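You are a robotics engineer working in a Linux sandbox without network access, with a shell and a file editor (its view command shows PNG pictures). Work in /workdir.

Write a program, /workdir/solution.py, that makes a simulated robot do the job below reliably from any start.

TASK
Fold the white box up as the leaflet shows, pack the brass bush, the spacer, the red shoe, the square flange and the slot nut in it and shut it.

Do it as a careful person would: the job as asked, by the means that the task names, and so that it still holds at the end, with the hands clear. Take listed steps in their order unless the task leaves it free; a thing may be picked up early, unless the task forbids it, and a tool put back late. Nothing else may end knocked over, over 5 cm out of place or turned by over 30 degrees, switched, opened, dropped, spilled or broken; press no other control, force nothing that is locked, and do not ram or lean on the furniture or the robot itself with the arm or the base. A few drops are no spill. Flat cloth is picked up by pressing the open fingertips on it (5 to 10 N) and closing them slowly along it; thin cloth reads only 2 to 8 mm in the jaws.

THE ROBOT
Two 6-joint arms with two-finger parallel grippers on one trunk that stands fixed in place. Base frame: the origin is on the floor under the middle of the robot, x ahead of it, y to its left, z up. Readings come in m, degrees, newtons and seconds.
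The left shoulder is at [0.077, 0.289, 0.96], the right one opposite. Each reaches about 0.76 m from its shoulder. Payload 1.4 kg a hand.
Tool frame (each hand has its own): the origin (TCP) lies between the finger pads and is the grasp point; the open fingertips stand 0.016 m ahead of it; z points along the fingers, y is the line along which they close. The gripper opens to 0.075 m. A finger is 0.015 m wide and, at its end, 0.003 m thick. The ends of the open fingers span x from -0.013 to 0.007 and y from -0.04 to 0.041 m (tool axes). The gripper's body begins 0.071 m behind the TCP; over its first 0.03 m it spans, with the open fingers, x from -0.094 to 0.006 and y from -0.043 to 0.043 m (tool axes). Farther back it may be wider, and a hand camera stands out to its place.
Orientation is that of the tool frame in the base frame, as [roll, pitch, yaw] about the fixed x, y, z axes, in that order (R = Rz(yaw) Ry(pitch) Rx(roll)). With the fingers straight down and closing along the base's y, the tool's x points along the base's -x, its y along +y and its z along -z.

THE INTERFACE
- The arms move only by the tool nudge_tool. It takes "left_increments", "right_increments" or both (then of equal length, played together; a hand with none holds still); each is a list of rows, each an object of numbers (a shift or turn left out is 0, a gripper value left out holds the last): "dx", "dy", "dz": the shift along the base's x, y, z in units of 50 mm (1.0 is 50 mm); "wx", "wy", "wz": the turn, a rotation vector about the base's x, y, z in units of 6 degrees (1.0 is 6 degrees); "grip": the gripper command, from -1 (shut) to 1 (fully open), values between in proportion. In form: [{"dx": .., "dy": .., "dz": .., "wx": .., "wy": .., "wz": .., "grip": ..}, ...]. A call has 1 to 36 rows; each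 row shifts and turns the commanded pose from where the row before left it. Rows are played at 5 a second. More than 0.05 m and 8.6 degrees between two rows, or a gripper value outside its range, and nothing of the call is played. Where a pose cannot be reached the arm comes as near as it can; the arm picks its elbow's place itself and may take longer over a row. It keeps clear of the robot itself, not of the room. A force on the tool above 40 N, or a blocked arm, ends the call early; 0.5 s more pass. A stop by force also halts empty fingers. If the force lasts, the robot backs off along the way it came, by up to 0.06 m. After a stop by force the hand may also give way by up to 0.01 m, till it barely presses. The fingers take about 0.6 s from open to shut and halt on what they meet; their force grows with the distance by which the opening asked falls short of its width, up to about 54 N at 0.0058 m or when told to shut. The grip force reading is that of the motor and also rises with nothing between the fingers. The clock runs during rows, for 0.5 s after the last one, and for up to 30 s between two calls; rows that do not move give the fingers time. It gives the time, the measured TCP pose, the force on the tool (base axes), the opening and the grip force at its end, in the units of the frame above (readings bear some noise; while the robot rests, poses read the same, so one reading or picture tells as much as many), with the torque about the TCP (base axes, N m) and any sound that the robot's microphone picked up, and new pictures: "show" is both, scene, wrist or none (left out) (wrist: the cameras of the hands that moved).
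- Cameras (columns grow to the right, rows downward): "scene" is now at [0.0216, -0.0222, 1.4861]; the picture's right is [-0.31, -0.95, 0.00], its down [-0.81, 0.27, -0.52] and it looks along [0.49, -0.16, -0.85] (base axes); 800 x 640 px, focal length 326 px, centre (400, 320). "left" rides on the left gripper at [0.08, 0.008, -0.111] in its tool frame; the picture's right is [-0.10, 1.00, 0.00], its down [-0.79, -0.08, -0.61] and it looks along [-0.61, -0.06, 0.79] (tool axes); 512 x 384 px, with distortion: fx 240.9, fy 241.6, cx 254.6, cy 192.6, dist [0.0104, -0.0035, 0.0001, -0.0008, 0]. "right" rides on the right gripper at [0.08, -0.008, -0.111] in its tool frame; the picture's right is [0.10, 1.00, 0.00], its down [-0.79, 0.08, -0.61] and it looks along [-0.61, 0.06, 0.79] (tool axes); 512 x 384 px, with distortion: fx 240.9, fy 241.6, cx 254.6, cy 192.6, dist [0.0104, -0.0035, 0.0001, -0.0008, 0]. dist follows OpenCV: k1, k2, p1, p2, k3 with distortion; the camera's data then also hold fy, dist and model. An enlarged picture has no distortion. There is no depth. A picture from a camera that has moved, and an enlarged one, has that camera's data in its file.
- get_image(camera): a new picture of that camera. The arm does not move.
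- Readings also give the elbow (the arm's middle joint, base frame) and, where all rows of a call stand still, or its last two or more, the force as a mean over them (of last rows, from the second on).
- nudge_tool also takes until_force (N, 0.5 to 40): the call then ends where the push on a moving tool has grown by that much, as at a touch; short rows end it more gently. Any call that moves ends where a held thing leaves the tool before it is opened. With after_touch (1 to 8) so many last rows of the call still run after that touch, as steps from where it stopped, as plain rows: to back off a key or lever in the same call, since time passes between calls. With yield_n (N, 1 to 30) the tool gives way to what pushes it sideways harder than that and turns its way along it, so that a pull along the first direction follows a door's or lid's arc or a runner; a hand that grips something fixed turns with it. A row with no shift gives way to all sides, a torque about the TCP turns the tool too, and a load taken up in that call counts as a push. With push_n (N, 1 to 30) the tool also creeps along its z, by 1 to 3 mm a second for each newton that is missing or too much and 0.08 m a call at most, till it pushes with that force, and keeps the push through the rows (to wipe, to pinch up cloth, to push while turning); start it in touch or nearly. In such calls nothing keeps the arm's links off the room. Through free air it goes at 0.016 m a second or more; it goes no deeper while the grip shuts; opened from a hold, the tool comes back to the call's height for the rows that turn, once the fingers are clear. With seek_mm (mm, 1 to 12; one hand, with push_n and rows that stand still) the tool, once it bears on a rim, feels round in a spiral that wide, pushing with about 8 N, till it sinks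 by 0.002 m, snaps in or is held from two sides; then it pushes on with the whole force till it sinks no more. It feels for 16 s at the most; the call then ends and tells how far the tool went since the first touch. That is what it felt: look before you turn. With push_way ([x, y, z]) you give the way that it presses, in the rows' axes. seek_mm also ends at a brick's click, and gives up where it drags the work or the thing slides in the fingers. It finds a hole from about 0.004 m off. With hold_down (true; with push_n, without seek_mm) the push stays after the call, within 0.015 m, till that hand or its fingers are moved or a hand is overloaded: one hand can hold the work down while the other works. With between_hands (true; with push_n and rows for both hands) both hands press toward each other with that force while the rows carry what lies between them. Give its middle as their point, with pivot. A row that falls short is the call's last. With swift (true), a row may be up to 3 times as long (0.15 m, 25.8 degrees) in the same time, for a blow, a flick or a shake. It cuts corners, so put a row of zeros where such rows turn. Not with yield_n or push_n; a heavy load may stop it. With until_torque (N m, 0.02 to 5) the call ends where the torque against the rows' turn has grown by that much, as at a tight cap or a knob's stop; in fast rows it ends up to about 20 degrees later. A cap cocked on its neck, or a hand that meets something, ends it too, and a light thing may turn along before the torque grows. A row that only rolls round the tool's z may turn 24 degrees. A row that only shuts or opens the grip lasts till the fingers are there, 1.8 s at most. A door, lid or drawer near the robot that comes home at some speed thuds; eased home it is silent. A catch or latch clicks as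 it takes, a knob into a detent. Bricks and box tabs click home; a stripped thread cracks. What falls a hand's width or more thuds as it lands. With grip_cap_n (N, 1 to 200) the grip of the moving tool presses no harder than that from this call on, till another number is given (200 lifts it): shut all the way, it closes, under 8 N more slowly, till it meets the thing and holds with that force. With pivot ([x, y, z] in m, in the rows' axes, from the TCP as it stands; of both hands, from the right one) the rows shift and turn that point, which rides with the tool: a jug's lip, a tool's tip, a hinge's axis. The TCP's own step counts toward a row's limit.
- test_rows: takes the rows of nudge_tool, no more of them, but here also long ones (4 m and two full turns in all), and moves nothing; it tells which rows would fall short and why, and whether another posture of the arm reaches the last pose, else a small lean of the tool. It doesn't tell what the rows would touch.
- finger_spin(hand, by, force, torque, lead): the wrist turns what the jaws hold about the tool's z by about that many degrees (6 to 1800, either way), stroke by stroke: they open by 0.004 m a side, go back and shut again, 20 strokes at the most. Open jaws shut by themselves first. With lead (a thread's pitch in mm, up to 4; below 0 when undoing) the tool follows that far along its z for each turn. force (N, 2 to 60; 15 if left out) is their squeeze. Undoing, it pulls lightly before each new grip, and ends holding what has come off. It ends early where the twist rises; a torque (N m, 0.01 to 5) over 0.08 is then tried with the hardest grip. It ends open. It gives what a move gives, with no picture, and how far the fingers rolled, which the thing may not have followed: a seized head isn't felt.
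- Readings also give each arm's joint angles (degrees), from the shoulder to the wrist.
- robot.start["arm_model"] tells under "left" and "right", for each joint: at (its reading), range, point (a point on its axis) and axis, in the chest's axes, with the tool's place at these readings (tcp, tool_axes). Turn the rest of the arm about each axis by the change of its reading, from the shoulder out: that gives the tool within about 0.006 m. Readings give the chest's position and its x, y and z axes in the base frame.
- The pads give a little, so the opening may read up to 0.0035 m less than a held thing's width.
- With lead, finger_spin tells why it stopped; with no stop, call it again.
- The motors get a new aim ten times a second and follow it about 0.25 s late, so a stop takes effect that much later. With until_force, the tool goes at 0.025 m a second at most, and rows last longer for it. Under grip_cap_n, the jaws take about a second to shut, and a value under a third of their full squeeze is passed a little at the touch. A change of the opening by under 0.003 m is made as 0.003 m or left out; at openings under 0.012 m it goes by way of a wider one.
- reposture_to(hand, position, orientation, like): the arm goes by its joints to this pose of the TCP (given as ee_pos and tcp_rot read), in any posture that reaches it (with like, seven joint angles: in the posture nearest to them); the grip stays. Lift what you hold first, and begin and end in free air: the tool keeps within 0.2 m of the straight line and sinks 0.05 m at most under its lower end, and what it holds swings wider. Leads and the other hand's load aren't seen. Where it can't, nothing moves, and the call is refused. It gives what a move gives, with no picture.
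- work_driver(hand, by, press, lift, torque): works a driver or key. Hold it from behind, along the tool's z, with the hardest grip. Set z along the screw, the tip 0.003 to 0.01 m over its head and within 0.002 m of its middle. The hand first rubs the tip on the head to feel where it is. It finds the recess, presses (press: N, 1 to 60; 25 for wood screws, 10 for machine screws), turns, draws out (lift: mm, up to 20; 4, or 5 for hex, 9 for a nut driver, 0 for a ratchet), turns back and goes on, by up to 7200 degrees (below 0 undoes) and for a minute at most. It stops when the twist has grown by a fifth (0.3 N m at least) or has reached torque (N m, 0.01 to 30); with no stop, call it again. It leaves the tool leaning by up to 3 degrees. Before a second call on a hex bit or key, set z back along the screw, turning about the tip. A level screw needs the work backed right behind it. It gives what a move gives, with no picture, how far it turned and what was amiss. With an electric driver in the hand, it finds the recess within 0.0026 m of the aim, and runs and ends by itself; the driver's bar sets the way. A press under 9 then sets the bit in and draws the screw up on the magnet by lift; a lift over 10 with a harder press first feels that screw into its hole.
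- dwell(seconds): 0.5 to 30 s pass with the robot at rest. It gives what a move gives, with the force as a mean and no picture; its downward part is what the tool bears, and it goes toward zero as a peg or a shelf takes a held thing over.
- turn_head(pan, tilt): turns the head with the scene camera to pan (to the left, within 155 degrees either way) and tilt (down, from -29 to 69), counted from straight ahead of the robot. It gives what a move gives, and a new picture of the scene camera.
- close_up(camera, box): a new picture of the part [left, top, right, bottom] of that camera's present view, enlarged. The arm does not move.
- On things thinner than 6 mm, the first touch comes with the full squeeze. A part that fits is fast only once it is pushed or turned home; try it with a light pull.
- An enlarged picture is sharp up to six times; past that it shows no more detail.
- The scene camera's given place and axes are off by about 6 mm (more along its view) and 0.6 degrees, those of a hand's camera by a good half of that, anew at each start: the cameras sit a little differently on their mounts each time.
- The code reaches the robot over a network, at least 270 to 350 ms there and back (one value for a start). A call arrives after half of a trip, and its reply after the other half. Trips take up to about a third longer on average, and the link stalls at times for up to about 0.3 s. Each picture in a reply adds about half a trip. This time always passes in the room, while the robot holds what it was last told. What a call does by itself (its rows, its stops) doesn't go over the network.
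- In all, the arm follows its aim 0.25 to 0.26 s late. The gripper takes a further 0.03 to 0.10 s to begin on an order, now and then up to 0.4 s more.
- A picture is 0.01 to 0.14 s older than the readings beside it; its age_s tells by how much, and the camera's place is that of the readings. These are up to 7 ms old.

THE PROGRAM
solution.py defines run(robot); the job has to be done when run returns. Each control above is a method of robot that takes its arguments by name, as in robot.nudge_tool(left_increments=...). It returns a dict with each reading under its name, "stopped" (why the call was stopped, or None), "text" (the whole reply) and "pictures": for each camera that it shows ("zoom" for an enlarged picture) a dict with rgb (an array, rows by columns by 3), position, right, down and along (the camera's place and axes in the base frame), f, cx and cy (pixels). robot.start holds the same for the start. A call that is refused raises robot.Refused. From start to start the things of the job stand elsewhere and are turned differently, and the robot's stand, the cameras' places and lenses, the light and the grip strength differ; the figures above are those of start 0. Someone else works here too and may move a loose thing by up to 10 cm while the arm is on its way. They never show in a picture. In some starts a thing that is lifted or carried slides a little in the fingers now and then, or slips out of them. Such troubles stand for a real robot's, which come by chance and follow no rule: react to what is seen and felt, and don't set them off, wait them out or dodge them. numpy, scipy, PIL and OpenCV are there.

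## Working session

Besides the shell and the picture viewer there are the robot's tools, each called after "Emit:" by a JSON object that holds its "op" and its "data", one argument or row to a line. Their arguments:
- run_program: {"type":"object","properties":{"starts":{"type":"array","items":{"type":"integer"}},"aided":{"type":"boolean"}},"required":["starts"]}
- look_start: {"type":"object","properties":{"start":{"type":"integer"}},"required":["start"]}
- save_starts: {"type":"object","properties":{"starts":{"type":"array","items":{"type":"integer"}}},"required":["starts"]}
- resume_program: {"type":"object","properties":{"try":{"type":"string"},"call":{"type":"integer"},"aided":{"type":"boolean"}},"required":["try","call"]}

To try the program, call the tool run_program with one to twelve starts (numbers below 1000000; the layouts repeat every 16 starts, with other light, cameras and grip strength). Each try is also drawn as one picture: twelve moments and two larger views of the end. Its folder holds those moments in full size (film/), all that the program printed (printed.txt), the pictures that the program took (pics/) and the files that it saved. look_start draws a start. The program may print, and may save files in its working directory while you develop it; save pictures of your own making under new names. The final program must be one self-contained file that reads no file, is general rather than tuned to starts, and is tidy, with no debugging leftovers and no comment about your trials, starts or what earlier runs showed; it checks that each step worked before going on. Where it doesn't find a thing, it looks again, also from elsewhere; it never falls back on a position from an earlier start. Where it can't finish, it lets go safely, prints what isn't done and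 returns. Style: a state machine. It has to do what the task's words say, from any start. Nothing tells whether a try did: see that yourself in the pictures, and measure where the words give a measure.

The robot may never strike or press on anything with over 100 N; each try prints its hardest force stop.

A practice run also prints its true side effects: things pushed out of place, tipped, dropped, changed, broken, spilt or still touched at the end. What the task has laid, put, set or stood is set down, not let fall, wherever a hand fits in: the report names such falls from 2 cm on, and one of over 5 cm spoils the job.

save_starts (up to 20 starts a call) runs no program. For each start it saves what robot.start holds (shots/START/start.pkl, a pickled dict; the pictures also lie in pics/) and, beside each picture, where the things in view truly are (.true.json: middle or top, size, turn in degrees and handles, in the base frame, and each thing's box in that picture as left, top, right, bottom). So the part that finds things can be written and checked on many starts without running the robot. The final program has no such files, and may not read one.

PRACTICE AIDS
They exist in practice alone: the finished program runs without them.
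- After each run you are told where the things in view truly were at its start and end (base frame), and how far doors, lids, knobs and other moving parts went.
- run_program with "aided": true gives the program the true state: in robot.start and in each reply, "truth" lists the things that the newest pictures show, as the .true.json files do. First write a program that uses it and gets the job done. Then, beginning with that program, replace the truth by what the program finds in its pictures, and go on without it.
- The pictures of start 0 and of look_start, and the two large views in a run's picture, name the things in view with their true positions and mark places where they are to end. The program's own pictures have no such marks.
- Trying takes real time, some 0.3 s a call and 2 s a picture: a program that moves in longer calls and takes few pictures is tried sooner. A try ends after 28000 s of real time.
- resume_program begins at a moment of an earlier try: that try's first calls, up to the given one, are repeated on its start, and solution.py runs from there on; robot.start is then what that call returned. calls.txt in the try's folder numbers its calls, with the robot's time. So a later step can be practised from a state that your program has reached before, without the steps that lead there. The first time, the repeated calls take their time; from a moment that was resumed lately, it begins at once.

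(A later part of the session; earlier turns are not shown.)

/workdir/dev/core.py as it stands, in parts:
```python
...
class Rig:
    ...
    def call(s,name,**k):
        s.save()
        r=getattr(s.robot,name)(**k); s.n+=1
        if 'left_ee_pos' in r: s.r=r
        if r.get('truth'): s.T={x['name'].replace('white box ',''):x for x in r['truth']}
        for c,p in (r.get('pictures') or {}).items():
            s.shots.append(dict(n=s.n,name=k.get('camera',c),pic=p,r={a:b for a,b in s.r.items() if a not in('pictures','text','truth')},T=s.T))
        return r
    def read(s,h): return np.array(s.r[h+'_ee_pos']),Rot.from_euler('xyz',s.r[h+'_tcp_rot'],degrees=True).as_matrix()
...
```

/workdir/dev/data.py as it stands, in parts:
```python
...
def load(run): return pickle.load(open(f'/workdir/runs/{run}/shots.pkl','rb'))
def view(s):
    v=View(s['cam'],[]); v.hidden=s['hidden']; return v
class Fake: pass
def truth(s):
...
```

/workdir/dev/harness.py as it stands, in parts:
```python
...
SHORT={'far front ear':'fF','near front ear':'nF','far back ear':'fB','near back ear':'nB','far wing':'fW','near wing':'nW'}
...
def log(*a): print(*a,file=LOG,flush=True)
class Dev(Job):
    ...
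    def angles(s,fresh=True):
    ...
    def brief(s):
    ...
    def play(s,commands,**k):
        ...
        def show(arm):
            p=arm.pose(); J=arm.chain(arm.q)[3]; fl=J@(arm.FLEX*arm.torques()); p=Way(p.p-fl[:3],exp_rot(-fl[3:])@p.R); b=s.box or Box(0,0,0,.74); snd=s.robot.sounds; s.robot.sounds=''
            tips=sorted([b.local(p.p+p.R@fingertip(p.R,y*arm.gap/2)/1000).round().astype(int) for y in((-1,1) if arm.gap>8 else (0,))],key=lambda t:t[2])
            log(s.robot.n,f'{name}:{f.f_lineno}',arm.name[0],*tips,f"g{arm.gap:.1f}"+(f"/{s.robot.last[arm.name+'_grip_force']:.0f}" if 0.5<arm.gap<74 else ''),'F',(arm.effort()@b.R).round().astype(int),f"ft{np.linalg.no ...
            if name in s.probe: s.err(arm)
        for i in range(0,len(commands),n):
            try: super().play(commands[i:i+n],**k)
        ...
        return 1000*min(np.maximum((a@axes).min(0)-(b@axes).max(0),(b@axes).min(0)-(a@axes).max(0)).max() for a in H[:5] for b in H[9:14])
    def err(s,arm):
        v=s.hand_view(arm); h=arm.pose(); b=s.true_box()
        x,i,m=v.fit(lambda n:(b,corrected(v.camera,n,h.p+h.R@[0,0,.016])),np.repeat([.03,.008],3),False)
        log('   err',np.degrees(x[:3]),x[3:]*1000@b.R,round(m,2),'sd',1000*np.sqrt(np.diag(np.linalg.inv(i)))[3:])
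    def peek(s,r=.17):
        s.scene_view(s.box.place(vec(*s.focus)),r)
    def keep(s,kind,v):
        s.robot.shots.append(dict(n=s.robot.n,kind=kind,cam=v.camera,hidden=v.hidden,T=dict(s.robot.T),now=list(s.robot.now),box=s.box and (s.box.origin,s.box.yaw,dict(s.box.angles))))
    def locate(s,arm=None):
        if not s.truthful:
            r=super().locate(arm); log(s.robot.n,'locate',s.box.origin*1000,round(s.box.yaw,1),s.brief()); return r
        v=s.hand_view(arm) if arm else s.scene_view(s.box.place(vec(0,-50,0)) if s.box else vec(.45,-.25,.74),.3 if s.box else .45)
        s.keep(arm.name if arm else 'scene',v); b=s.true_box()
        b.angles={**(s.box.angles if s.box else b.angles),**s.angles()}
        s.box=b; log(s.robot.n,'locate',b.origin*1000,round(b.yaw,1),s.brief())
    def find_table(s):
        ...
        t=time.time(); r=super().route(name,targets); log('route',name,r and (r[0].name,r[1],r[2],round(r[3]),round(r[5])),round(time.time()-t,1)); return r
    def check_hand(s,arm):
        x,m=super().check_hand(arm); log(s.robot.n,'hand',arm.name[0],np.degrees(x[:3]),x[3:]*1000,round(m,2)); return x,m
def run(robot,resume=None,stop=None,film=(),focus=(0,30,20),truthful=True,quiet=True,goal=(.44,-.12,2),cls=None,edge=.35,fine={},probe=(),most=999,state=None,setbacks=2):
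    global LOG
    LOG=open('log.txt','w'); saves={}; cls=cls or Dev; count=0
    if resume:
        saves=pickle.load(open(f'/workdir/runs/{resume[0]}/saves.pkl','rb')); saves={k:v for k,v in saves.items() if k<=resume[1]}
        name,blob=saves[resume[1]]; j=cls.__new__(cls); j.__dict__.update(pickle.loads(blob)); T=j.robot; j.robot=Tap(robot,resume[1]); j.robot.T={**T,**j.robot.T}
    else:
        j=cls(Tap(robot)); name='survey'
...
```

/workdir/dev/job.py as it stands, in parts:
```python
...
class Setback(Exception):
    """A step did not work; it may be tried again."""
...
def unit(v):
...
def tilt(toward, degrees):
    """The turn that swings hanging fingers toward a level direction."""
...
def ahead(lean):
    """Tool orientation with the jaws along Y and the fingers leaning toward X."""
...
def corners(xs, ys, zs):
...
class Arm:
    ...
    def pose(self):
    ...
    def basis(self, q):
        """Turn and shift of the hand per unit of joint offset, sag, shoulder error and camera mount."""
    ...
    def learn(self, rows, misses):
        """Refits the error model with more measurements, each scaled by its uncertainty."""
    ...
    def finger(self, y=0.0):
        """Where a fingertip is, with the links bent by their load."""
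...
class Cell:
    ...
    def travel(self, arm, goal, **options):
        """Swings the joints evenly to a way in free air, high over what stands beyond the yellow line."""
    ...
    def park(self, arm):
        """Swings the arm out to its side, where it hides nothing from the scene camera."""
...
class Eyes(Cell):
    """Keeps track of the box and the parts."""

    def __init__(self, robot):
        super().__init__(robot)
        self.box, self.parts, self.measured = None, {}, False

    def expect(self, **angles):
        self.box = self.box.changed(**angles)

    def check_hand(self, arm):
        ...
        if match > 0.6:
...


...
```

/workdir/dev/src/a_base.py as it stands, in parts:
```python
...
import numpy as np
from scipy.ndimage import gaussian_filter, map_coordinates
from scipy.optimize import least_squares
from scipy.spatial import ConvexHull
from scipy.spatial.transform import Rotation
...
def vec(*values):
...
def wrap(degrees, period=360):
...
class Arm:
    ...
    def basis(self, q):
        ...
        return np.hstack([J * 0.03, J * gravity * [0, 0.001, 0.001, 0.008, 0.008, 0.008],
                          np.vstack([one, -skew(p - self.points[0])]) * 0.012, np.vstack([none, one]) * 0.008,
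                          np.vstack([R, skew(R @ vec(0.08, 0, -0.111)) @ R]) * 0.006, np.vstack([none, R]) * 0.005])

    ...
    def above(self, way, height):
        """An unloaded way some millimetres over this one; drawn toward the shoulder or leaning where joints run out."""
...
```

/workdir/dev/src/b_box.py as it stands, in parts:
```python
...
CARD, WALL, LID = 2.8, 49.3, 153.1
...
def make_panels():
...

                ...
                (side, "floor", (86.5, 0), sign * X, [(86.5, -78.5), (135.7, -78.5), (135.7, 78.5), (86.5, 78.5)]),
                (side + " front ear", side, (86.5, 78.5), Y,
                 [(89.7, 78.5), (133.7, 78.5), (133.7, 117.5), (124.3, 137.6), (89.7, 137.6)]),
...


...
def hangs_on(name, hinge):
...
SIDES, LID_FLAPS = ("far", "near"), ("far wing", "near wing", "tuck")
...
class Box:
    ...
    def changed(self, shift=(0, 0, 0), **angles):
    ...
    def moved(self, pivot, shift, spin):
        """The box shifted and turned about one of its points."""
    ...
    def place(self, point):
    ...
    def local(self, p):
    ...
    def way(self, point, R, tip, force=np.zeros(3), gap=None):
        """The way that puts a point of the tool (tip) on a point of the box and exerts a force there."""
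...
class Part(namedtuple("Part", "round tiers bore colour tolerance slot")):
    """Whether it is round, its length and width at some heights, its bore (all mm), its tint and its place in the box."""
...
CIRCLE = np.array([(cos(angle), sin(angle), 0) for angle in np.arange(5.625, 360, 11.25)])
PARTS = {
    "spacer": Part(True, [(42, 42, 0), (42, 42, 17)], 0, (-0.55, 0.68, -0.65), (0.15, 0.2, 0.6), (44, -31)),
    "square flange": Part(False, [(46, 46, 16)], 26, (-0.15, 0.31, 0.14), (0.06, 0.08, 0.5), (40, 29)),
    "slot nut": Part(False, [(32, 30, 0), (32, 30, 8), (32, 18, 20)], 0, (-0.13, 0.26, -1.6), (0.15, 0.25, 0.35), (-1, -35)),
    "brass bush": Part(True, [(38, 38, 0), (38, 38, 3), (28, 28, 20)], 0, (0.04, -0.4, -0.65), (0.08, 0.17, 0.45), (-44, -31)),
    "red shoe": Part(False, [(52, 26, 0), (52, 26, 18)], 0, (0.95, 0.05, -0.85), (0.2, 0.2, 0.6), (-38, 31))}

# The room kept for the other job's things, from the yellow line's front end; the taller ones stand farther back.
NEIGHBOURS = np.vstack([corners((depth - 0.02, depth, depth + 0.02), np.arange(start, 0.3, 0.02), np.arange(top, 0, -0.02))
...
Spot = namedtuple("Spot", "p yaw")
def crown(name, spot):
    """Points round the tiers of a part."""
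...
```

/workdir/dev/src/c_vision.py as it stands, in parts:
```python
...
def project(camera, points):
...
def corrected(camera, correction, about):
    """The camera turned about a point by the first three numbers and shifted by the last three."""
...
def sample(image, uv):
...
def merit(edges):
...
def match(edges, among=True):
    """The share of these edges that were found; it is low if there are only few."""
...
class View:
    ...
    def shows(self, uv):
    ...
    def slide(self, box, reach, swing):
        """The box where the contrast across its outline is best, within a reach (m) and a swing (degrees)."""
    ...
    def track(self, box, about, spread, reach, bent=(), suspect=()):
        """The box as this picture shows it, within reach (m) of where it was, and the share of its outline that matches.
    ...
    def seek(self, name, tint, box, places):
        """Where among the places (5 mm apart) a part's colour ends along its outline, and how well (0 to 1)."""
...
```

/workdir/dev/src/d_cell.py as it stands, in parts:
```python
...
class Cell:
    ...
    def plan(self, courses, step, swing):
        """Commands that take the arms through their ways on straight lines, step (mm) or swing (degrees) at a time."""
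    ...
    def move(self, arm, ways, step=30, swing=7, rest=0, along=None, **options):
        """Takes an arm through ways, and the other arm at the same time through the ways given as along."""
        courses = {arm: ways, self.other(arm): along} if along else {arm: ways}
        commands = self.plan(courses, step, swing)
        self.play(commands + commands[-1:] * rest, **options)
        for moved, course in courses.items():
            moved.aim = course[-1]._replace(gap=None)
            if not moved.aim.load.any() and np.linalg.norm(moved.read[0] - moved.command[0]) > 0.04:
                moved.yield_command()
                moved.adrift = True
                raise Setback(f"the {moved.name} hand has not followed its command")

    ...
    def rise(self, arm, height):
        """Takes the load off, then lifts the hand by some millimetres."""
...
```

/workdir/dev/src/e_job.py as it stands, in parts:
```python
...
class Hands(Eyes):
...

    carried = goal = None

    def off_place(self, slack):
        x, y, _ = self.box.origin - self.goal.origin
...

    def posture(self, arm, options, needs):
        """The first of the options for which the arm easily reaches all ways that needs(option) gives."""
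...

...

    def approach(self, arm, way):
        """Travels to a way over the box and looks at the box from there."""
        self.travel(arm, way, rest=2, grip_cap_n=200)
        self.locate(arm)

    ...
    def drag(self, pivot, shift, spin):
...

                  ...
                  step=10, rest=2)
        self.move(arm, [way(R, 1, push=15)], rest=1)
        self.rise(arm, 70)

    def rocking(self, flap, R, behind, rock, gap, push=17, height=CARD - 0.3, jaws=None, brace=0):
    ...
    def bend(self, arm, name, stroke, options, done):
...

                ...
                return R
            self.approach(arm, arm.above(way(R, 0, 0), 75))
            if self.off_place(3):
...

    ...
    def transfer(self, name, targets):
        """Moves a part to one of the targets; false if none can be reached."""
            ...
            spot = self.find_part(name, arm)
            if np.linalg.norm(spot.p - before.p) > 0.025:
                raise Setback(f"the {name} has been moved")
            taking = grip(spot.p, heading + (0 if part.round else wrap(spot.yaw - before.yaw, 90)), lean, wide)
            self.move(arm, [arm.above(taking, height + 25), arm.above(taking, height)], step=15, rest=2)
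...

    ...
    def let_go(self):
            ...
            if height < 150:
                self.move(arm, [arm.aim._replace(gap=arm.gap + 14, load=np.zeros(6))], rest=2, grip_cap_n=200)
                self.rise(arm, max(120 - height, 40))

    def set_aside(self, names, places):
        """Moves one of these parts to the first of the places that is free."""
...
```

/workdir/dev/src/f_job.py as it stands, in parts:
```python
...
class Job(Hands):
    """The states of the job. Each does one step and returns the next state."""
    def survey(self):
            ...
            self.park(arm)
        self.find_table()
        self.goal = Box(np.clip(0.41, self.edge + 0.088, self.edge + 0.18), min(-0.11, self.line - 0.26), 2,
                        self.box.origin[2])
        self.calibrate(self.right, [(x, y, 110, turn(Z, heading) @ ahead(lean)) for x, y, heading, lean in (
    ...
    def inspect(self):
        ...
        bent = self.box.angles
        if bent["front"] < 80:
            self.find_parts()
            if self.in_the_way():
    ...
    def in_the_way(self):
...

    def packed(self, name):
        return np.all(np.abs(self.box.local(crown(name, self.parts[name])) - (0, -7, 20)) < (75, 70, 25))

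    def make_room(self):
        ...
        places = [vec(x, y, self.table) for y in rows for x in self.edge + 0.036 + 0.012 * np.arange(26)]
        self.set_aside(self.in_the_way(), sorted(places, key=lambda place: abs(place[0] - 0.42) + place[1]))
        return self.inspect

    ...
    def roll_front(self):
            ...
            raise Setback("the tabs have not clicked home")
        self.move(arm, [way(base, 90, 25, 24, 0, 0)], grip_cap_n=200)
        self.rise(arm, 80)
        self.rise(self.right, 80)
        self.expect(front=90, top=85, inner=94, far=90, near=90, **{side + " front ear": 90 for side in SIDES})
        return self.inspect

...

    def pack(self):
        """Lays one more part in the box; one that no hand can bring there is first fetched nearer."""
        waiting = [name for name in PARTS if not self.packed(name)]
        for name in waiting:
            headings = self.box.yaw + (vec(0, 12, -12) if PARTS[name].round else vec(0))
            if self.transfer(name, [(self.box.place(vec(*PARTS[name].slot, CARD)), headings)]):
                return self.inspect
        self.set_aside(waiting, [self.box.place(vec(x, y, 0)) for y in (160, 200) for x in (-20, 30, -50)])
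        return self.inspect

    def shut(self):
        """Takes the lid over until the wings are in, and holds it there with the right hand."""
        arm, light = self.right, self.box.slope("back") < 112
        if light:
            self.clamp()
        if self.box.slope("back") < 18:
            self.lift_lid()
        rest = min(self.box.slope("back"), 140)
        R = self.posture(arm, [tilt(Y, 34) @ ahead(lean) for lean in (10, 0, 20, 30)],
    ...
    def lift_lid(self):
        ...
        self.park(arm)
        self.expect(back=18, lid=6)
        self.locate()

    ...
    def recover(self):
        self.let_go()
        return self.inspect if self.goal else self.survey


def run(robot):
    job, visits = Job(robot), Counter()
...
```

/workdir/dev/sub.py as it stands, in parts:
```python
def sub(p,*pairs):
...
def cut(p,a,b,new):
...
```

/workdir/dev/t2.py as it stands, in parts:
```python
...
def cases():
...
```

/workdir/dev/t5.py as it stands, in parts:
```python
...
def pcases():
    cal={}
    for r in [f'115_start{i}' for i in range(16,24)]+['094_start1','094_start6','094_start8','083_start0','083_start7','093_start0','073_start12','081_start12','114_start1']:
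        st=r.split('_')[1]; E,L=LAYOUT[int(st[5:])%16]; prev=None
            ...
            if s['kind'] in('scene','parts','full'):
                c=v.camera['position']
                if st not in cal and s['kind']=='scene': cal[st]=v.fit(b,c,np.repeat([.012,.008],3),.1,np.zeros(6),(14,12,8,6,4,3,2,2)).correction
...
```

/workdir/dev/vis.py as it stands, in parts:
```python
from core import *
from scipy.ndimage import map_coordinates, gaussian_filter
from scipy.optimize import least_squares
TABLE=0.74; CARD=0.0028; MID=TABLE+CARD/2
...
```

```bash
cd /workdir/dev; cat > src/d_eyes.py <<'E'


# ---------------------------------------------------------------------------------------- looking

TABLE = 0.74
FROM_AFAR = (32, 24, 16, 12, 8, 6, 4, 3, 2, 2)


def grid(xs, ys, z, step):
    return corners(np.arange(*xs, step), np.arange(*ys, step), [z])


class Eyes(Cell):
    """Keeps track of the box and the parts."""

    def __init__(self, robot):
        super().__init__(robot)
        self.box, self.parts = None, {}

    def expect(self, **angles):
        self.box = self.box.changed(**angles)

    def box_view(self):
        return self.scene_view(self.box.place(-50 * Y), 0.32)

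    def find_blank(self):
        """Finds the flat blank, and from its known shape the table's height and the scene camera's tilt."""
        self.scene_error = np.zeros(6)
        for side in (-0.08, -0.25, 0.1):
            self.face(vec(0.42, side, TABLE))
            self.box = self.scene_view().slide(Box(0.45, side - 0.08, 0, TABLE), 0.27, 45)
            view = self.box_view()
            fit = view.fit(view.slide(self.box, 0.03, 6), self.box.origin, vec(12, 12, 40, 12, 12, 20) / 1000, 1,
                           reaches=FROM_AFAR[2:])
            if match(fit.edges) > 0.7:
                break
        else:
            raise Setback("the flat blank is not in sight")
        eye = view.camera["position"]
        shift = corrected(view.camera, fit.correction, self.box.origin)["position"] - eye
        self.scene_error = np.r_[fit.correction[:2], 0, 0, 0, np.clip(shift[2], -0.018, 0.018)]
        self.table = TABLE - shift[2] + self.scene_error[5]
        self.box = Box(*(fit.box.origin - shift)[:2], fit.box.yaw, self.table)
        self.locate()

    def find_line(self):
        """Finds the yellow line that ends this job's part of the table; it begins at the table's front edge."""
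        view, xs, ys = self.scene_view(), np.arange(0.1, 0.7, 0.003), np.arange(0, 0.55, 0.003)
        uv = project(view.camera, corners(xs, ys, [self.table]).reshape(len(xs), len(ys), 3))
        yellow = (sample(view.tone[..., 1] - view.tone[..., 2], uv) > 0.6) & view.shows(uv)
        counts = np.convolve(yellow.sum(0), np.ones(7) / 7, "same")
        if counts.max() < 30:
            raise Setback("the yellow line is not in sight")
        column = counts.argmax()
        self.edge, self.line = xs[yellow[:, max(column - 3, 0):column + 4].any(1).argmax()], ys[column]

    def locate(self, suspect=BENDS):
        """Finds the box and the angles of its creases with the scene camera."""
        suspect = [name for name in suspect if name not in SIDES or self.box.angles[name + " front ear"] < 45]
        for view, reach, flaps in ((self.box_view, 0.03, suspect), (self.box_view, 0.16, ()), (self.box_view, 0.03, suspect)):
            box, share = view().track(self.box, self.box.origin, vec(2, 2, 40, 8, 8, 1) / 1000, reach, suspect=flaps)
            if share > 0.75 or reach > 0.1:
                self.box = box
            if share > 0.75 and flaps:
                return
        raise Setback("the box is not seen as it should be")

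    def locate_by(self, arm, flap=None):
        """Finds the box, and the angle of a flap, with a hand's camera."""
        view, about = self.hand_view(arm), vec(*arm.finger()[:2], self.table)
        for reach in (0.024, 0.05):
            box, share = view.track(self.box, about, vec(12, 12, 40, 8, 8, 2) / 1000, reach, [flap] if flap else [])
            if share > 0.72:
                seen = {name: box.angles[name] for name in PANELS if flap and hangs_on(name, next(iter(BENDS[flap][0])))}
                self.box = Box(*box.origin[:2], box.yaw, self.table, {**self.box.angles, **seen})
                return
        raise Setback(f"the {arm.name} hand does not see the box as it should be")

    def check_hand(self, arm):
        """Learns an arm's errors from where its camera sees the box."""
        view, hand = self.hand_view(arm), arm.pose().p
        spread, slid = np.repeat([0.08, 0.02], 3) / min(1 + len(arm.lessons), 5), view.slide(self.box, 0.03, 9)
        guess = np.r_[0, 0, np.radians(self.box.yaw - slid.yaw), self.box.place(slid.local(hand)) - hand]
        fit = max((view.fit(self.box, hand, spread, 1, start, reaches) for start in (0 * guess, guess)
                   for reaches in (FROM_AFAR, FROM_AFAR[3:])), key=lambda fit: merit(fit.edges))
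        if match(fit.edges) > 0.72:
            weight = np.linalg.cholesky(np.linalg.inv(4 * fit.doubt + np.diag(np.repeat([0.002, 0.0007], 3) ** 2))).T
            arm.learn(weight @ arm.basis(arm.q), weight @ fit.correction)
        return fit

    def outlooks(self):
        """Views of the work place: first from the head, then from the hands, which see behind the box's walls."""
        yield self.box_view()
        yield self.scene_view(vec(self.edge + 0.2, self.line - 0.13, self.table), 0.3)
        for arm, y in ((self.left, 100), (self.right, -150)):
            self.travel(arm, self.box.way(vec(40, y, 170), ahead(0), np.zeros(3), gap=OPEN), rest=2)
            view = self.hand_view(arm)
            self.park(arm)
            yield view

    def find_parts(self):
        places = grid((self.edge + 0.005, self.edge + 0.52), (self.line - 0.8, self.line + 0.13), self.table, 0.005)
        ground = grid((self.edge + 0.02, self.edge + 0.33), (self.line - 0.65, self.line), self.table, 0.01)
        found = dict.fromkeys(PARTS, (None, 0))
        for number, view in enumerate(self.outlooks()):
            tint = view.tint(self.box, ground)
            for name in PARTS:
                if found[name][1] < (0.8 if number < 2 else 0.55):
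                    found[name] = max(found[name], view.seek(name, tint, self.box, places), key=lambda option: option[1])
            worst = min(found, key=lambda name: found[name][1])
            if found[worst][1] > (0.55 if number else 0.8):
                break
        if found[worst][1] < 0.42:
            raise Setback(f"the {worst} is not in sight")
        self.parts = {name: spot for name, (spot, _) in found.items()}

    def find_part(self, name, arm):
        """Where the hand has to go for a part. What its camera cannot tell, the distance, is kept from the head's view."""
        view, before = self.hand_view(arm), self.parts[name].p
        ground = grid((max(before[0] - 0.1, self.edge), before[0] + 0.1), before[1] + vec(-0.1, 0.1), self.table, 0.01)
        places = grid(before[0] + vec(-0.04, 0.04), before[1] + vec(-0.04, 0.04), self.table, 0.005)
        spot, score = view.seek(name, view.tint(self.box, ground), self.box, places)
        if score < 0.4 or np.linalg.norm(spot.p - before) > 0.03:
            raise Setback(f"the {name} is no longer in its place")
        ray = unit(spot.p - view.camera["position"])
        return Spot(spot.p - ray / ray[2] * np.clip((spot.p - before) @ ray * ray[2], -0.005, 0.005), spot.yaw)
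E
cat > t7.py <<'E'
from t5 import *
# find_blank / find_line offline
class O(Eyes):
    def __init__(s,S): s.S=S; s.scene=S[0]['cam']; s.table=None
    def face(s,p): pass
    def scene_view(s,m=None,r=0):
        v=view(s.S[0 if m is None else 1]); v.camera=corrected(v.camera,s.scene_error,s.scene['position']); return v
for i in range(16,24):
    S=load(f'115_start{i}'); o=O(S); t=time.time(); o.find_blank(); o.find_line(); b=truth(S[1])
    v=view(S[1]); cal=v.fit(b,v.camera['position'],np.repeat([.012,.008],3),.1,np.zeros(6),(14,12,8,6,4,3,2,2)).correction
    print(i,1000*(o.box.origin-b.origin),round(o.box.yaw-b.yaw,1),np.degrees(o.scene_error[:2]).round(2).tolist(),np.degrees(cal[:2]).round(2).tolist(),round(1000*o.scene_error[5],1),round(1000*cal[5],1),np.round([o.edge,o.line],3).tolist(),LAYOUT[i%16],round(time.time()-t,1))
# check_hand from large errors
class H(Eyes):
    def __init__(s,v,b,p):
        s.v,s.box=v,b; s.arm=Fake(); s.arm.pose=lambda:Way(p,None); s.arm.lessons=[]; s.arm.learn=lambda *a:0; s.arm.basis=lambda q:np.zeros((6,24)); s.arm.q=0
    def hand_view(s,arm): return s.v
rng=np.random.default_rng(0); n=0
for r,s,v,prior,b in cases():
    if s['kind']=='scene' or max(b.angles.values())>30: continue
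    n+=1
    if n%2: continue
    c=v.camera; tip=c['position']+np.c_[c['right'],c['down'],c['along']]@vec(0,-.015,.149)
    h=H(v,b,tip); f0=h.check_hand(h.arm); e=rng.normal(size=6)*np.repeat([.05,.008],3); v.camera=corrected(corrected(c,f0.correction,tip),e,tip); t=time.time(); f=h.check_hand(h.arm)
    print(r,s['n'],round(match(f0.edges),2),round(match(f.edges),2),np.degrees(e[:3]),np.degrees((f.correction+e)[:3]),1000*(f.correction+e)[3:],round(time.time()-t,1))
E
OMP_NUM_THREADS=1 python3 t7.py
```

```text
16 [ 0.6 -0.5  0. ] 0.3 [0.38, -0.59] [0.46, -0.83] 6.2 4.7 [0.358, 0.126] (0.35, 0.135) 2.6
17 [6.  5.2 0. ] 0.2 [0.33, -0.25] [0.39, -0.46] -4.7 -5.6 [0.262, 0.132] (0.25, 0.115) 2.4
18 [-6.9 -1.3  0. ] -0.8 [-0.11, 0.02] [-0.1, -0.21] -5.4 -7.3 [0.352, 0.177] (0.35, 0.18) 2.3
19 [-0.6  5.6  0. ] -0.1 [-0.34, 0.39] [-0.29, 0.15] -0.4 -2.2 [0.304, 0.282] (0.31, 0.285) 4.1
20 [ 4.9 -0.3  0. ] -0.0 [0.08, -0.48] [0.16, -0.68] 4.6 3.4 [0.259, 0.228] (0.25, 0.24) 3.1
21 [-3.  2.  0.] -0.1 [-0.59, -0.36] [-0.47, -0.56] 2.9 1.5 [0.304, 0.33] (0.3, 0.34) 2.3
22 [-9.4  9.5  0. ] 0.7 [0.05, -0.07] [0.07, -0.35] -12.7 -14.8 [0.244, 0.189] (0.25, 0.17) 2.3
23 [-3.5 -2.   0. ] -0.9 [0.47, -0.06] [0.68, -0.1] -2.2 -1.6 [0.205, 0.324] (0.21, 0.3) 2.6
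073_start12 41 0.98 0.98 [ 0.4 -0.4  1.8] [ 0. -0.  0.] [ 0.1  0.  -0. ] 0.3
073_start12 69 0.98 0.98 [ 3.7  2.7 -2. ] [ 0.  0. -0.] [-0.2  0.3  0.1] 0.3
073_start12 91 0.98 0.98 [-6.7 -0.6 -3.6] [-0. -0. -0.] [-0.3  0.   0.4] 0.3
073_start12 113 0.98 0.98 [ 1.2  3.  -0.4] [ 0.  0. -0.] [ 0.2 -0.1 -0.7] 0.3
075_start12 152 0.97 0.97 [ 2.6  0.3 -2.1] [ 0. -0. -0.] [-0.1  0.2 -0.1] 0.5
075_start12 161 0.98 0.98 [-2.9 -0.6 -0.5] [-0. -0. -0.] [-0.   0.1 -0. ] 0.5
083_start0 86 0.97 0.97 [-1.9 -0.4  2.2] [-0.  0.  0.] [0.3 0.9 0.4] 0.3
083_start0 148 0.98 0.98 [3.9 2.2 0.8] [ 0.  0. -0.] [ 0.4 -1.   0.9] 0.5
083_start0 157 0.99 0.99 [5.2 3.8 1. ] [0. 0. 0.] [ 0.3 -0.6  0.6] 0.3
083_start7 46 0.98 0.98 [-3.7  1.1  1.2] [-0.  0. -0.] [ 0.1 -0.2  0.5] 0.3
083_start7 80 0.98 0.98 [-1.3 -3.4  5. ] [-0. -0.  0.] [-0.2 -0.4 -0.3] 0.3
083_start7 106 0.97 0.97 [4.5 3.8 1.8] [ 0.  0. -0.] [ 0.3 -0.9  1.3] 0.3
083_start7 132 0.98 0.98 [ 2.9 -1.8  5.2] [ 0. -0.  0.] [ 0.1 -1.4 -0.6] 0.3
083_start7 194 0.98 0.98 [0.1 5.7 0.5] [-0.  0. -0.] [-0.8 -0.   0.5] 0.3
083_start7 218 0.99 0.99 [-3.7  1.8  1.7] [-0. -0. -0.] [0.6 1.1 0.1] 0.3
083_start7 253 0.99 0.99 [-0.8  4.5 -1.2] [-0.  0. -0.] [0.7 0.3 0.5] 0.5
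083_start7 271 0.99 0.99 [ 0.5 -1.7 -3.8] [-0. -0. -0.] [-0.   0.7 -0.3] 0.3
083_start7 283 0.99 0.99 [-0.5 -3.1  2.5] [-0.1 -0.   0. ] [-0.1  0.  -0.4] 0.5
087_start7 197 0.99 0.99 [-6.4  1.1 -1.7] [-0. -0. -0.] [0.  0.1 0.1] 0.4
087_start7 210 0.99 0.99 [ 2.  -2.2  4.1] [-0. -0.  0.] [-0.8  0.1  0.5] 0.3
094_start1 127 0.98 0.98 [2.3 2.4 0.2] [ 0. -0.  0.] [-0.3  0.2  0.4] 0.5
094_start1 136 0.98 0.98 [-4.1  0.7 -1.6] [-0. -0. -0.] [-0.3  0.3  0.8] 0.5
096_start1 134 0.98 0.98 [ 1.   3.8 -0. ] [ 0. -0.  0.] [ 0.6 -0.3 -0.3] 0.5
100_start1 134 0.98 0.98 [-6.8  3.5  1. ] [ 0.  -0.1  0. ] [ 0.1  0.3 -0.4] 0.4
094_start8 78 0.98 0.98 [ 0.9 -1.  -5.4] [-0. -0. -0.] [-0.8 -0.1 -0.1] 0.5
094_start8 90 0.98 0.98 [-0.8  0.2 -2.4] [-0.  0.  0.] [-0.   0.1 -0. ] 0.5
```

```bash
cd /workdir; grep -h "SETBACK" runs/*/log.txt | cut -c1-170 | sed 's/[0-9.]\+/N/g' | sort | uniq -c | sort -rn | head -20; grep -h "click" runs/11[34]*/log.txt | cut -c1-220 | head
```

```text
     11 SETBACK a move was stopped (stopped in row N (right hand): the force on the tool passed its limit at N N (the readings are from after the stop); the commanded pose is no
      9 SETBACK the top does not stay bent
      4 SETBACK the near does not stay bent
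      4 SETBACK a move was stopped (stopped in row N (left hand): the force on the tool passed its limit at N N (the readings are from after the stop); the commanded pose is now
      3 SETBACK the tabs have not clicked home
      3 SETBACK the right arm cannot reach far enough
      3 SETBACK a move was stopped (stopped in row N (left hand): the held thing left the tool; the commanded pose is now the measured one)
      3 SETBACK a move was stopped (right hand out of reach, approached as far as the arm can: row N (row N: the arm would meet the robot's body; short by N m and N degrees
      3 SETBACK a move was stopped (right hand out of reach, approached as far as the arm can: row N (row N: the arm would meet the other arm; short by N m and N degrees))
      2 SETBACK x
      2 SETBACK what the jaws held has slipped out
      2 SETBACK the right arm cannot reach the box
      2 SETBACK the near wing does not stay bent
      2 SETBACK the left arm cannot reach far enough
      2 SETBACK the inner wall has not gone down
      2 SETBACK the flap's edge slipped off the finger
      2 SETBACK the finger missed the flap's edge
      2 SETBACK the far does not stay bent
      1 SETBACK the spacer is not in the jaws
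      1 SETBACK the spacer has been moved
298 roll_front:1268 l [ 2 69  8] [ 2 78  8] g9.3/6 F [-1  1 -6] ft7  front=89.6 inner=96.3 top=84.2 nF=89.6 fF=89.6 fB=-39.5 near=90.2 click, click 
```

```bash
cd /workdir/dev; python3 - <<'E'
exec(open('/workdir/dev/sub.py').read())
sub('src/a_base.py',('''from scipy.ndimage import gaussian_filter, map_coordinates
from scipy.optimize import least_squares
''','''from scipy.ndimage import map_coordinates
'''),('np.vstack([none, one]) * 0.008','np.vstack([none, one]) * 0.01'))
cut('src/b_box.py','PARTS = {','# The room kept','''PARTS = {
    "brass bush": Part(True, [(38, 38, 0), (38, 38, 3), (28, 28, 20)], 0, (0.04, -0.4, -0.65), (0.08, 0.17, 0.45), (-44, -31)),
    "spacer": Part(True, [(42, 42, 0), (42, 42, 17)], 0, (-0.55, 0.68, -0.65), (0.15, 0.2, 0.6), (44, -31)),
    "red shoe": Part(False, [(52, 26, 0), (52, 26, 18)], 0, (0.95, 0.05, -0.85), (0.2, 0.2, 0.6), (-38, 31)),
    "square flange": Part(False, [(46, 46, 16)], 26, (-0.15, 0.31, 0.14), (0.06, 0.08, 0.5), (40, 29)),
    "slot nut": Part(False, [(32, 30, 0), (32, 30, 8), (32, 18, 20)], 0, (-0.13, 0.26, -1.6), (0.15, 0.25, 0.35), (-1, -33))}

''')
sub('src/d_cell.py',('''        commands = self.plan(courses, step, swing)
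        self.play(commands + commands[-1:] * rest, **options)
''','''        commands = self.plan(courses, step, swing)
        try:
            self.play(commands + commands[-1:] * rest, **options)
        except Setback as trouble:
            if "force" in str(trouble) and any(way.load[2] < -10 for way in ways):
                arm.vigour = max(0.85 * arm.vigour, 0.6)
            raise
'''))
sub('src/e_job.py',('''    def approach(self, arm, way):''','''    def approach(self, arm, way, flap=None):'''),('self.locate(arm)','self.locate_by(arm, flap)'),
('''        self.move(arm, [way(R, 1, push=15)], rest=1)
''','''        self.move(arm, [way(R, 1, push=15)], rest=1)
        self.box = self.box.moved(pivot, shift, spin)
'''),('self.approach(arm, arm.above(way(R, 0, 0), 75))','self.approach(arm, arm.above(way(R, 0, 0), 75), name)'),
('gap=arm.gap + 14, load','gap=arm.gap + 30 * (arm.gap > 1), load'),
('''            if np.linalg.norm(spot.p - before.p) > 0.025:
                raise Setback(f"the {name} has been moved")
''',''),
('''    carried = goal = None
''','''    carried = goal = None
    measured = latched = False
'''))
cut('src/e_job.py','    def set_aside(',None,'''    def is_free(self, name, place, yaw):
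        """Whether a part would stand clear of the others at a place."""
        own = crown(name, Spot(place, yaw)) @ CIRCLE.T
        return all((own.min(0) - (crown(other, spot) @ CIRCLE.T).max(0)).max() > 0.003
                   for other, spot in self.parts.items() if other != name)

    def set_aside(self, name, places):
        """Moves a part to the first of the places that has room for it; false if it cannot be done."""
        free = [place for place in places if all(
            np.linalg.norm((place - spot.p)[:2]) > 0.006 + (PARTS[name].length + PARTS[other].length) / 1900
            for other, spot in self.parts.items() if other != name)]
        return self.transfer(name, [(place, (0, -20, 20, -40)) for place in free])
''')
sub('src/f_job.py',('''        self.find_table()
''','''        self.find_blank()
        self.find_line()
'''),('''min(-0.11, self.line - 0.26), 2,
                        self.box.origin[2])''','min(-0.11, self.line - 0.26), 2, self.table)'),
('''        if bent["front"] < 80:
''','''        self.latched = self.latched and bent["front"] > 70
        if not self.latched:
'''),
('''        return np.all(np.abs(self.box.local(crown(name, self.parts[name])) - (0, -7, 20)) < (75, 70, 25))''',
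'''        """Whether a part lies in the box and leaves room for the wings and the tuck."""
        return np.all(np.abs(self.box.local(crown(name, spot or self.parts[name]))[:, :2] + (0, 7)) < vec(75, 70) + slack)'''),
('def packed(self, name):','def packed(self, name, spot=None, slack=0):'),
('''        self.set_aside(self.in_the_way(), sorted(places, key=lambda place: abs(place[0] - 0.42) + place[1]))
''','''        places.sort(key=lambda place: abs(place[0] - 0.42) + place[1])
        if not any(self.set_aside(name, places) for name in self.in_the_way()):
            raise Setback(f"no hand can move the {self.in_the_way()[0]} aside")
'''),
('''        self.move(arm, [way(base, 90, 25, 24, 0, 0)], grip_cap_n=200)
        self.rise(arm, 80)
        self.rise(self.right, 80)
        self.expect(front=90, top=85, inner=94, far=90, near=90, **{side + " front ear": 90 for side in SIDES})
''','''        self.latched = True
        self.expect(front=90, top=85, inner=94, far=90, near=90, **{side + " front ear": 90 for side in SIDES})
        self.move(arm, [way(base, 90, 25, 24, 0, 0)], grip_cap_n=200)
        self.rise(arm, 80)
        self.rise(self.right, 80)
'''),
('''        self.locate()
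        return self.tuck_in''','''        self.locate(["back", "tuck"])
        return self.tuck_in'''),('''        self.expect(back=18, lid=6)
        self.locate()''','''        self.expect(back=18, lid=6)
        self.locate(["back"])'''))
cut('src/f_job.py','    def pack(self):','    def shut(self):','''    def pack(self):
        """Lays one more part in the box; one that no hand can bring there is first fetched nearer."""
        box = self.box
        relay = [box.place(vec(x, y, 0)) for y in (160, 200) for x in (-20, 30, -50)]
        for name in itertools.filterfalse(self.packed, PARTS):
            shifts = sorted(grid((-96, 97), (-80, 81), CARD, 8), key=np.linalg.norm)
            places = (box.place((*PARTS[name].slot, 0) + shift) for shift in shifts)
            free = (place for place in places if self.packed(name, Spot(place, box.yaw), -4) and self.is_free(name, place, box.yaw))
            headings = box.yaw + (vec(0, 12, -12) if PARTS[name].round else vec(0))
            if self.transfer(name, [(place, headings) for place in itertools.islice(free, 20)]):
                return self.inspect
            if min(np.linalg.norm(self.parts[name].p - place) for place in relay) > 0.02 and self.set_aside(name, relay):
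                return self.inspect
        if not all(self.packed(name, slack=12) for name in PARTS):
            raise Setback("no hand can bring the remaining parts into the box")
        return self.shut

''')
cut('src/f_job.py','def run(robot):',None,'''    def give_up(self):
        """Lets go, takes the hands clear and tells what is not done."""
        for step in (self.let_go, *(functools.partial(self.park, arm) for arm in self.arms)):
            with contextlib.suppress(Setback):
                step()
        folding = [] if self.latched else ["folding the box up"]
        packing = [f"packing the {name}" for name in PARTS if folding or not self.packed(name, slack=12)]
        print("Not done:", ", ".join([*folding, *packing, "shutting the box"]))


# How often a state may be entered before the job is given up.
PATIENCE = {"inspect": 100, "recover": 24, "make_room": 16, "pack": 18, "place_blank": 12, "fold_lid_flaps": 9}


def run(robot):
    job, visits = Job(robot), Counter()
    state = job.survey
    while state:
        visits[state.__name__] += 1
        if visits[state.__name__] > PATIENCE.get(state.__name__, 5):
            state = job.give_up
        try:
            state = state()
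        except Setback as trouble:
            print(f"{state.__name__}: {trouble}")
            state = job.recover
''')
sub('src/f_job.py',('''        return self.inspect if self.goal else self.survey

''','''        return self.inspect if self.goal else self.survey
'''+'\n'))
cut('harness.py','    def locate(s,arm=None):','    def posture(','''    def diff(s,flap=None):
        A=s.angles(); B=dict(s.box.angles)
        if 'top' in A and 'inner' in A: A['top']+=A.pop('inner'); B['top']+=B['inner']
        return ' '.join(f'{SHORT.get(n,n)}~{B[n]:.0f}/{A[n]:.0f}' for n in A if abs(A[n]-B[n])>5 and (flap is None or n==flap))
    def scene_view(s,*a):
        v=super().scene_view(*a); s.keep('scene',v); return v
    def hand_view(s,arm):
        v=super().hand_view(arm); s.keep(arm.name,v); return v
    def locate(s,*a):
        try: super().locate(*a)
        finally: log(s.robot.n,'locate',s.box.origin[:2]*1000,round(s.box.yaw,1),SHARES,s.brief(),'|',s.diff()); SHARES.clear()
    def locate_by(s,arm,flap=None):
        try: super().locate_by(arm,flap)
        finally: log(s.robot.n,'by',arm.name[0],s.box.origin[:2]*1000,round(s.box.yaw,1),SHARES,s.brief(),'|',s.diff(flap or '')); SHARES.clear()
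    def true_part(s,name):
        t=s.robot.T.get(name); return Spot(vec(*t['centre'][:2],t['foot_top_z'][0]),t['yaw']) if t else Spot(vec(0,0,0),0)
    def find_parts(s):
        try: super().find_parts()
        finally:
            o=' '.join(f"{n.split()[-1]}{1000*(p.p-s.true_part(n).p)[:2]}" for n,p in s.parts.items() if np.linalg.norm(p.p-s.true_part(n).p)>.015)
            o+=''.join(f" TILT {n} {s.robot.T[n]['tilt']}" for n in PARTS if s.robot.T.get(n,{}).get('tilt'))
            if o or len(SCORES)>8: log(s.robot.n,'parts',SCORES,o)
            SCORES.clear()
    def find_part(s,name,arm):
        try: p=super().find_part(name,arm); log(s.robot.n,name,SCORES,1000*(p.p-s.parts[name].p),round(wrap(p.yaw-s.parts[name].yaw,90))); return p
        finally: SCORES.clear()
''')
cut('harness.py','    def check_hand(s,arm):','def run(','''    def check_hand(s,arm):
        f=super().check_hand(arm); x=f.correction; log(s.robot.n,'hand',arm.name[0],np.degrees(x[:3]),x[3:]*1000,round(match(f.edges),2))
SHARES,SCORES=[],[]
def spy(name,store):
    f=getattr(View,name)
    def g(*a,**k): r=f(*a,**k); store.append(round(float(r[1]),2)); return r
    setattr(View,name,g)
spy('track',SHARES); spy('seek',SCORES)
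''')
cut('harness.py','    def err(s,arm):','    def peek(','')
sub('harness.py',("            if name in s.probe: s.err(arm)\n",""),("s.shots.append" if 0 else "hidden=v.hidden,","hidden=np.packbits(v.hidden),"))
sub('data.py',("v.hidden=s['hidden']; return v","h=s['hidden']; v.hidden=h if h.ndim>1 else np.unpackbits(h).reshape(v.white.shape); return v"))
E
cat > ../solution.py <<'E'
import sys; sys.path.insert(0,'/workdir/dev'); import harness
def run(robot): harness.run(robot,most=90,setbacks=4)
E
python3 -c "import harness"; cat show.sh brief.sh; df -h /workdir | tail -1; du -sh ../runs
```

```text
#!/bin/sh
# compact view of the newest run's log
d=$(ls -d /workdir/runs/${1:-}* | tail -1); grep -v " locate \| anchor " $d/log.txt | cut -c1-150 | sed 's/box\[0 0 [12]\] -\?0//; s/  */ /g; s/\[ /[/g'
#!/bin/sh
/workdir/dev/show.sh $1 | grep -v "touch:\|curl:87\|curl:88\|transfer:\|== inspect\| hand " | grep -v "^[0-9]* [a-z_]*:[0-9]* .* ft[0-9]* *$" | sed 's/KEYS.*//; s/\[[-0-9]* [-0-9]* [-0-9]*\] g/g/' | cut -c1-125
/dev/vda        252G  7.1G   75G   9% /
5.5G	../runs
```

Emit:
{"op": "run_program", "data": {
  "starts": [1,7],
  "aided": true
}}

```text
start 1: the program ran to its end; ended at 1711 s after 721 calls; force stops 3, the hardest at 40 N; side effects: none; picture: runs/116_start1/film.png
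truly, at the start (base frame, m): white box middle [0.419, -0.306, 0.741], turned 168.0 degrees; brass bush middle [0.586, -0.112, 0.75], turned -172.0 degrees; white box inside top [0.419, -0.308, 0.743], turned 168.0 degrees; spacer middle [0.608, 0.077, 0.748], turned -112.0 degrees; red shoe middle [0.462, 0.112, 0.749], turned -104.0 degrees; square flange middle [0.448, -0.062, 0.748], turned -89.0 degrees; slot nut middle [0.492, 0.02, 0.75], turned 65.0 degrees; white box right side middle [0.31, -0.283, 0.741], turned to 0.0 degrees (shut 90.0, open 0.0); white box right back ear middle [0.288, -0.386, 0.741], turned to 0.0 degrees (shut 90.0, open 0.0); white box back wall middle [0.397, -0.41, 0.741], turned to -0.0 degrees (shut 90.0, open 0.0); white box right front ear middle [0.333, -0.178, 0.741], turned to -0.0 degrees (shut 90.0, open 0.0); white box front wall middle [0.441, -0.202, 0.741], turned to -0.0 degrees (shut 90.0, open 0.0); black collet nut middle [0.339, 0.429, 0.752], turned 0.0 degrees; black collet nut middle [0.339, 0.344, 0.752], turned 0.0 degrees; white box wall top middle [0.447, -0.175, 0.741], turned to -0.0 degrees (shut 90.0, open 0.0); white box left side middle [0.528, -0.329, 0.741], turned to 0.0 degrees (shut 90.0, open 0.0)
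truly, at the end (base frame, m): white box middle [0.417, -0.092, 0.741], turned -177.0 degrees; brass bush middle [0.376, -0.125, 0.753], turned 171.0 degrees; white box inside top [0.417, -0.094, 0.743], turned -177.0 degrees; spacer middle [0.466, -0.12, 0.751], turned -113.0 degrees; red shoe middle [0.376, -0.061, 0.752], turned 2.0 degrees; square flange middle [0.455, -0.06, 0.751], turned -178.0 degrees; slot nut middle [0.422, -0.127, 0.753], turned -178.0 degrees; black collet nut middle [0.339, 0.429, 0.752], turned 0.0 degrees; yellow marker ring middle [0.339, 0.649, 0.747], turned 0.0 degrees; black collet nut middle [0.339, 0.344, 0.752], turned 0.0 degrees; red marker ring middle [0.339, 0.739, 0.747], turned 0.0 degrees; black collet nut middle [0.339, 0.259, 0.752], turned 0.0 degrees; spring collet middle [0.459, 0.314, 0.762], turned 0.0 degrees; bare collet chuck middle [0.459, 0.769, 0.789], turned -86.0 degrees; spring collet middle [0.459, 0.259, 0.762], turned 0.0 degrees; collet stand middle [0.459, 0.259, 0.748], turned -90.0 degrees
truly, parts that move: white box right side turns from 90 (shut) to 0 (open) degrees: 0 at the start, 0 to 161.4 on the way, 90.5 at the end; white box right back ear turns from 90 (shut) to 0 (open) degrees: 0 at the start, -78.9 to 162.7 on the way, 89.4 at the end; white box back wall turns from 90 (shut) to 0 (open) degrees: -0 at the start, -0.3 to 90.5 on the way, 87.2 at the end; white box right front ear turns from 90 (shut) to 0 (open) degrees: -0 at the start, -78.9 to 154 on the way, 89.6 at the end; white box front wall turns from 90 (shut) to 0 (open) degrees: -0 at the start, -0.2 to 90.7 on the way, 89.4 at the end; white box wall top turns from 90 (shut) to 0 (open) degrees: -0 at the start, -0 to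 123.8 on the way, 86.3 at the end; white box left side turns from 90 (shut) to 0 (open) degrees: 0 at the start, 0 to 157.1 on the way, 89 at the end; white box inner wall turns from 90 (shut) to 0 (open) degrees: 0 at the start, -0.1 to 110.7 on the way, 92.8 at the end
SETBACK fold_sides the box has left its place
SETBACK fold_lid_flaps a move was stopped (stopped in row 6 (right hand): the force on the tool passed its limit 
SETBACK fold_lid_flaps a move was stopped (stopped in row 6 (right hand): the force on the tool passed its limit 
SETBACK fold_lid_flaps a move was stopped (stopped in row 4 (right hand): the force on the tool passed its limit

start 7: the program ran to its end; ended at 1341 s after 551 calls; force stops 0; side effects: none; picture: runs/116_start7/film.png
truly, at the start (base frame, m): white box middle [0.342, -0.155, 0.741], turned -166.0 degrees; brass bush middle [0.438, 0.231, 0.75], turned -85.0 degrees; white box inside top [0.343, -0.157, 0.743], turned -166.0 degrees; spacer middle [0.276, 0.083, 0.748], turned -139.0 degrees; red shoe middle [0.55, 0.161, 0.749], turned -103.0 degrees; square flange middle [0.328, 0.235, 0.748], turned -97.0 degrees; slot nut middle [0.357, 0.159, 0.75], turned -176.0 degrees; white box right front ear middle [0.209, -0.077, 0.741], turned to -0.0 degrees (shut 90.0, open 0.0); white box front wall middle [0.317, -0.052, 0.741], turned to -0.0 degrees (shut 90.0, open 0.0); white box wall top middle [0.311, -0.025, 0.741], turned to -0.0 degrees (shut 90.0, open 0.0); white box inner wall middle [0.304, 0.002, 0.741], turned to 0.0 degrees (shut 90.0, open 0.0); spring collet middle [0.409, 0.404, 0.762], turned 0.0 degrees; white box right side middle [0.234, -0.181, 0.741], turned to 0.0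 degrees (shut 90.0, open 0.0); twist drill middle [0.509, 0.404, 0.802], turned 0.0 degrees; white box left front ear middle [0.425, -0.025, 0.741], turned to -0.0 degrees (shut 90.0, open 0.0); spring collet middle [0.409, 0.459, 0.762], turned 0.0 degrees
truly, at the end (base frame, m): white box middle [0.381, -0.076, 0.741], turned -175.0 degrees; brass bush middle [0.341, -0.112, 0.753], turned -70.0 degrees; white box inside top [0.381, -0.077, 0.743], turned -175.0 degrees; spacer middle [0.426, -0.104, 0.751], turned -53.0 degrees; red shoe middle [0.342, -0.048, 0.752], turned 4.0 degrees; square flange middle [0.419, -0.043, 0.751], turned 4.0 degrees; slot nut middle [0.383, -0.109, 0.753], turned -176.0 degrees; black collet nut middle [0.289, 0.544, 0.752], turned 0.0 degrees; black collet nut middle [0.289, 0.459, 0.752], turned 0.0 degrees; black collet nut middle [0.289, 0.629, 0.752], turned 0.0 degrees; spring collet middle [0.409, 0.514, 0.762], turned 0.0 degrees; spring collet middle [0.409, 0.459, 0.762], turned 0.0 degrees; spring collet middle [0.409, 0.404, 0.762], turned 0.0 degrees; collet stand middle [0.409, 0.459, 0.748], turned -90.0 degrees; countersink middle [0.509, 0.514, 0.788], turned 0.0 degrees; edge finder middle [0.509, 0.459, 0.801], turned 0.0 degrees
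truly, parts that move: white box right front ear turns from 90 (shut) to 0 (open) degrees: -0 at the start, -78.9 to 150.8 on the way, 89.6 at the end; white box front wall turns from 90 (shut) to 0 (open) degrees: -0 at the start, -0.1 to 90.9 on the way, 89.4 at the end; white box wall top turns from 90 (shut) to 0 (open) degrees: -0 at the start, -0 to 128 on the way, 86.2 at the end; white box inner wall turns from 90 (shut) to 0 (open) degrees: 0 at the start, -1.5 to 109.9 on the way, 92.9 at the end; white box right side turns from 90 (shut) to 0 (open) degrees: 0 at the start, 0 to 161.3 on the way, 90.1 at the end; white box left front ear turns from 90 (shut) to 0 (open) degrees: -0 at the start, -39.1 to 148.9 on the way, 89.6 at the end; white box right lid wing turns from 90 (shut) to 0 (open) degrees: 0 at the start, 0 to 172 on the way, 97.3 at the end; white box lid flap turns from 90 (shut) to 0 (open) degrees: 0 at the start, 0 to 125.7 on the way, 87.3 at the end
SETBACK pack what the jaws held has slipped out
```

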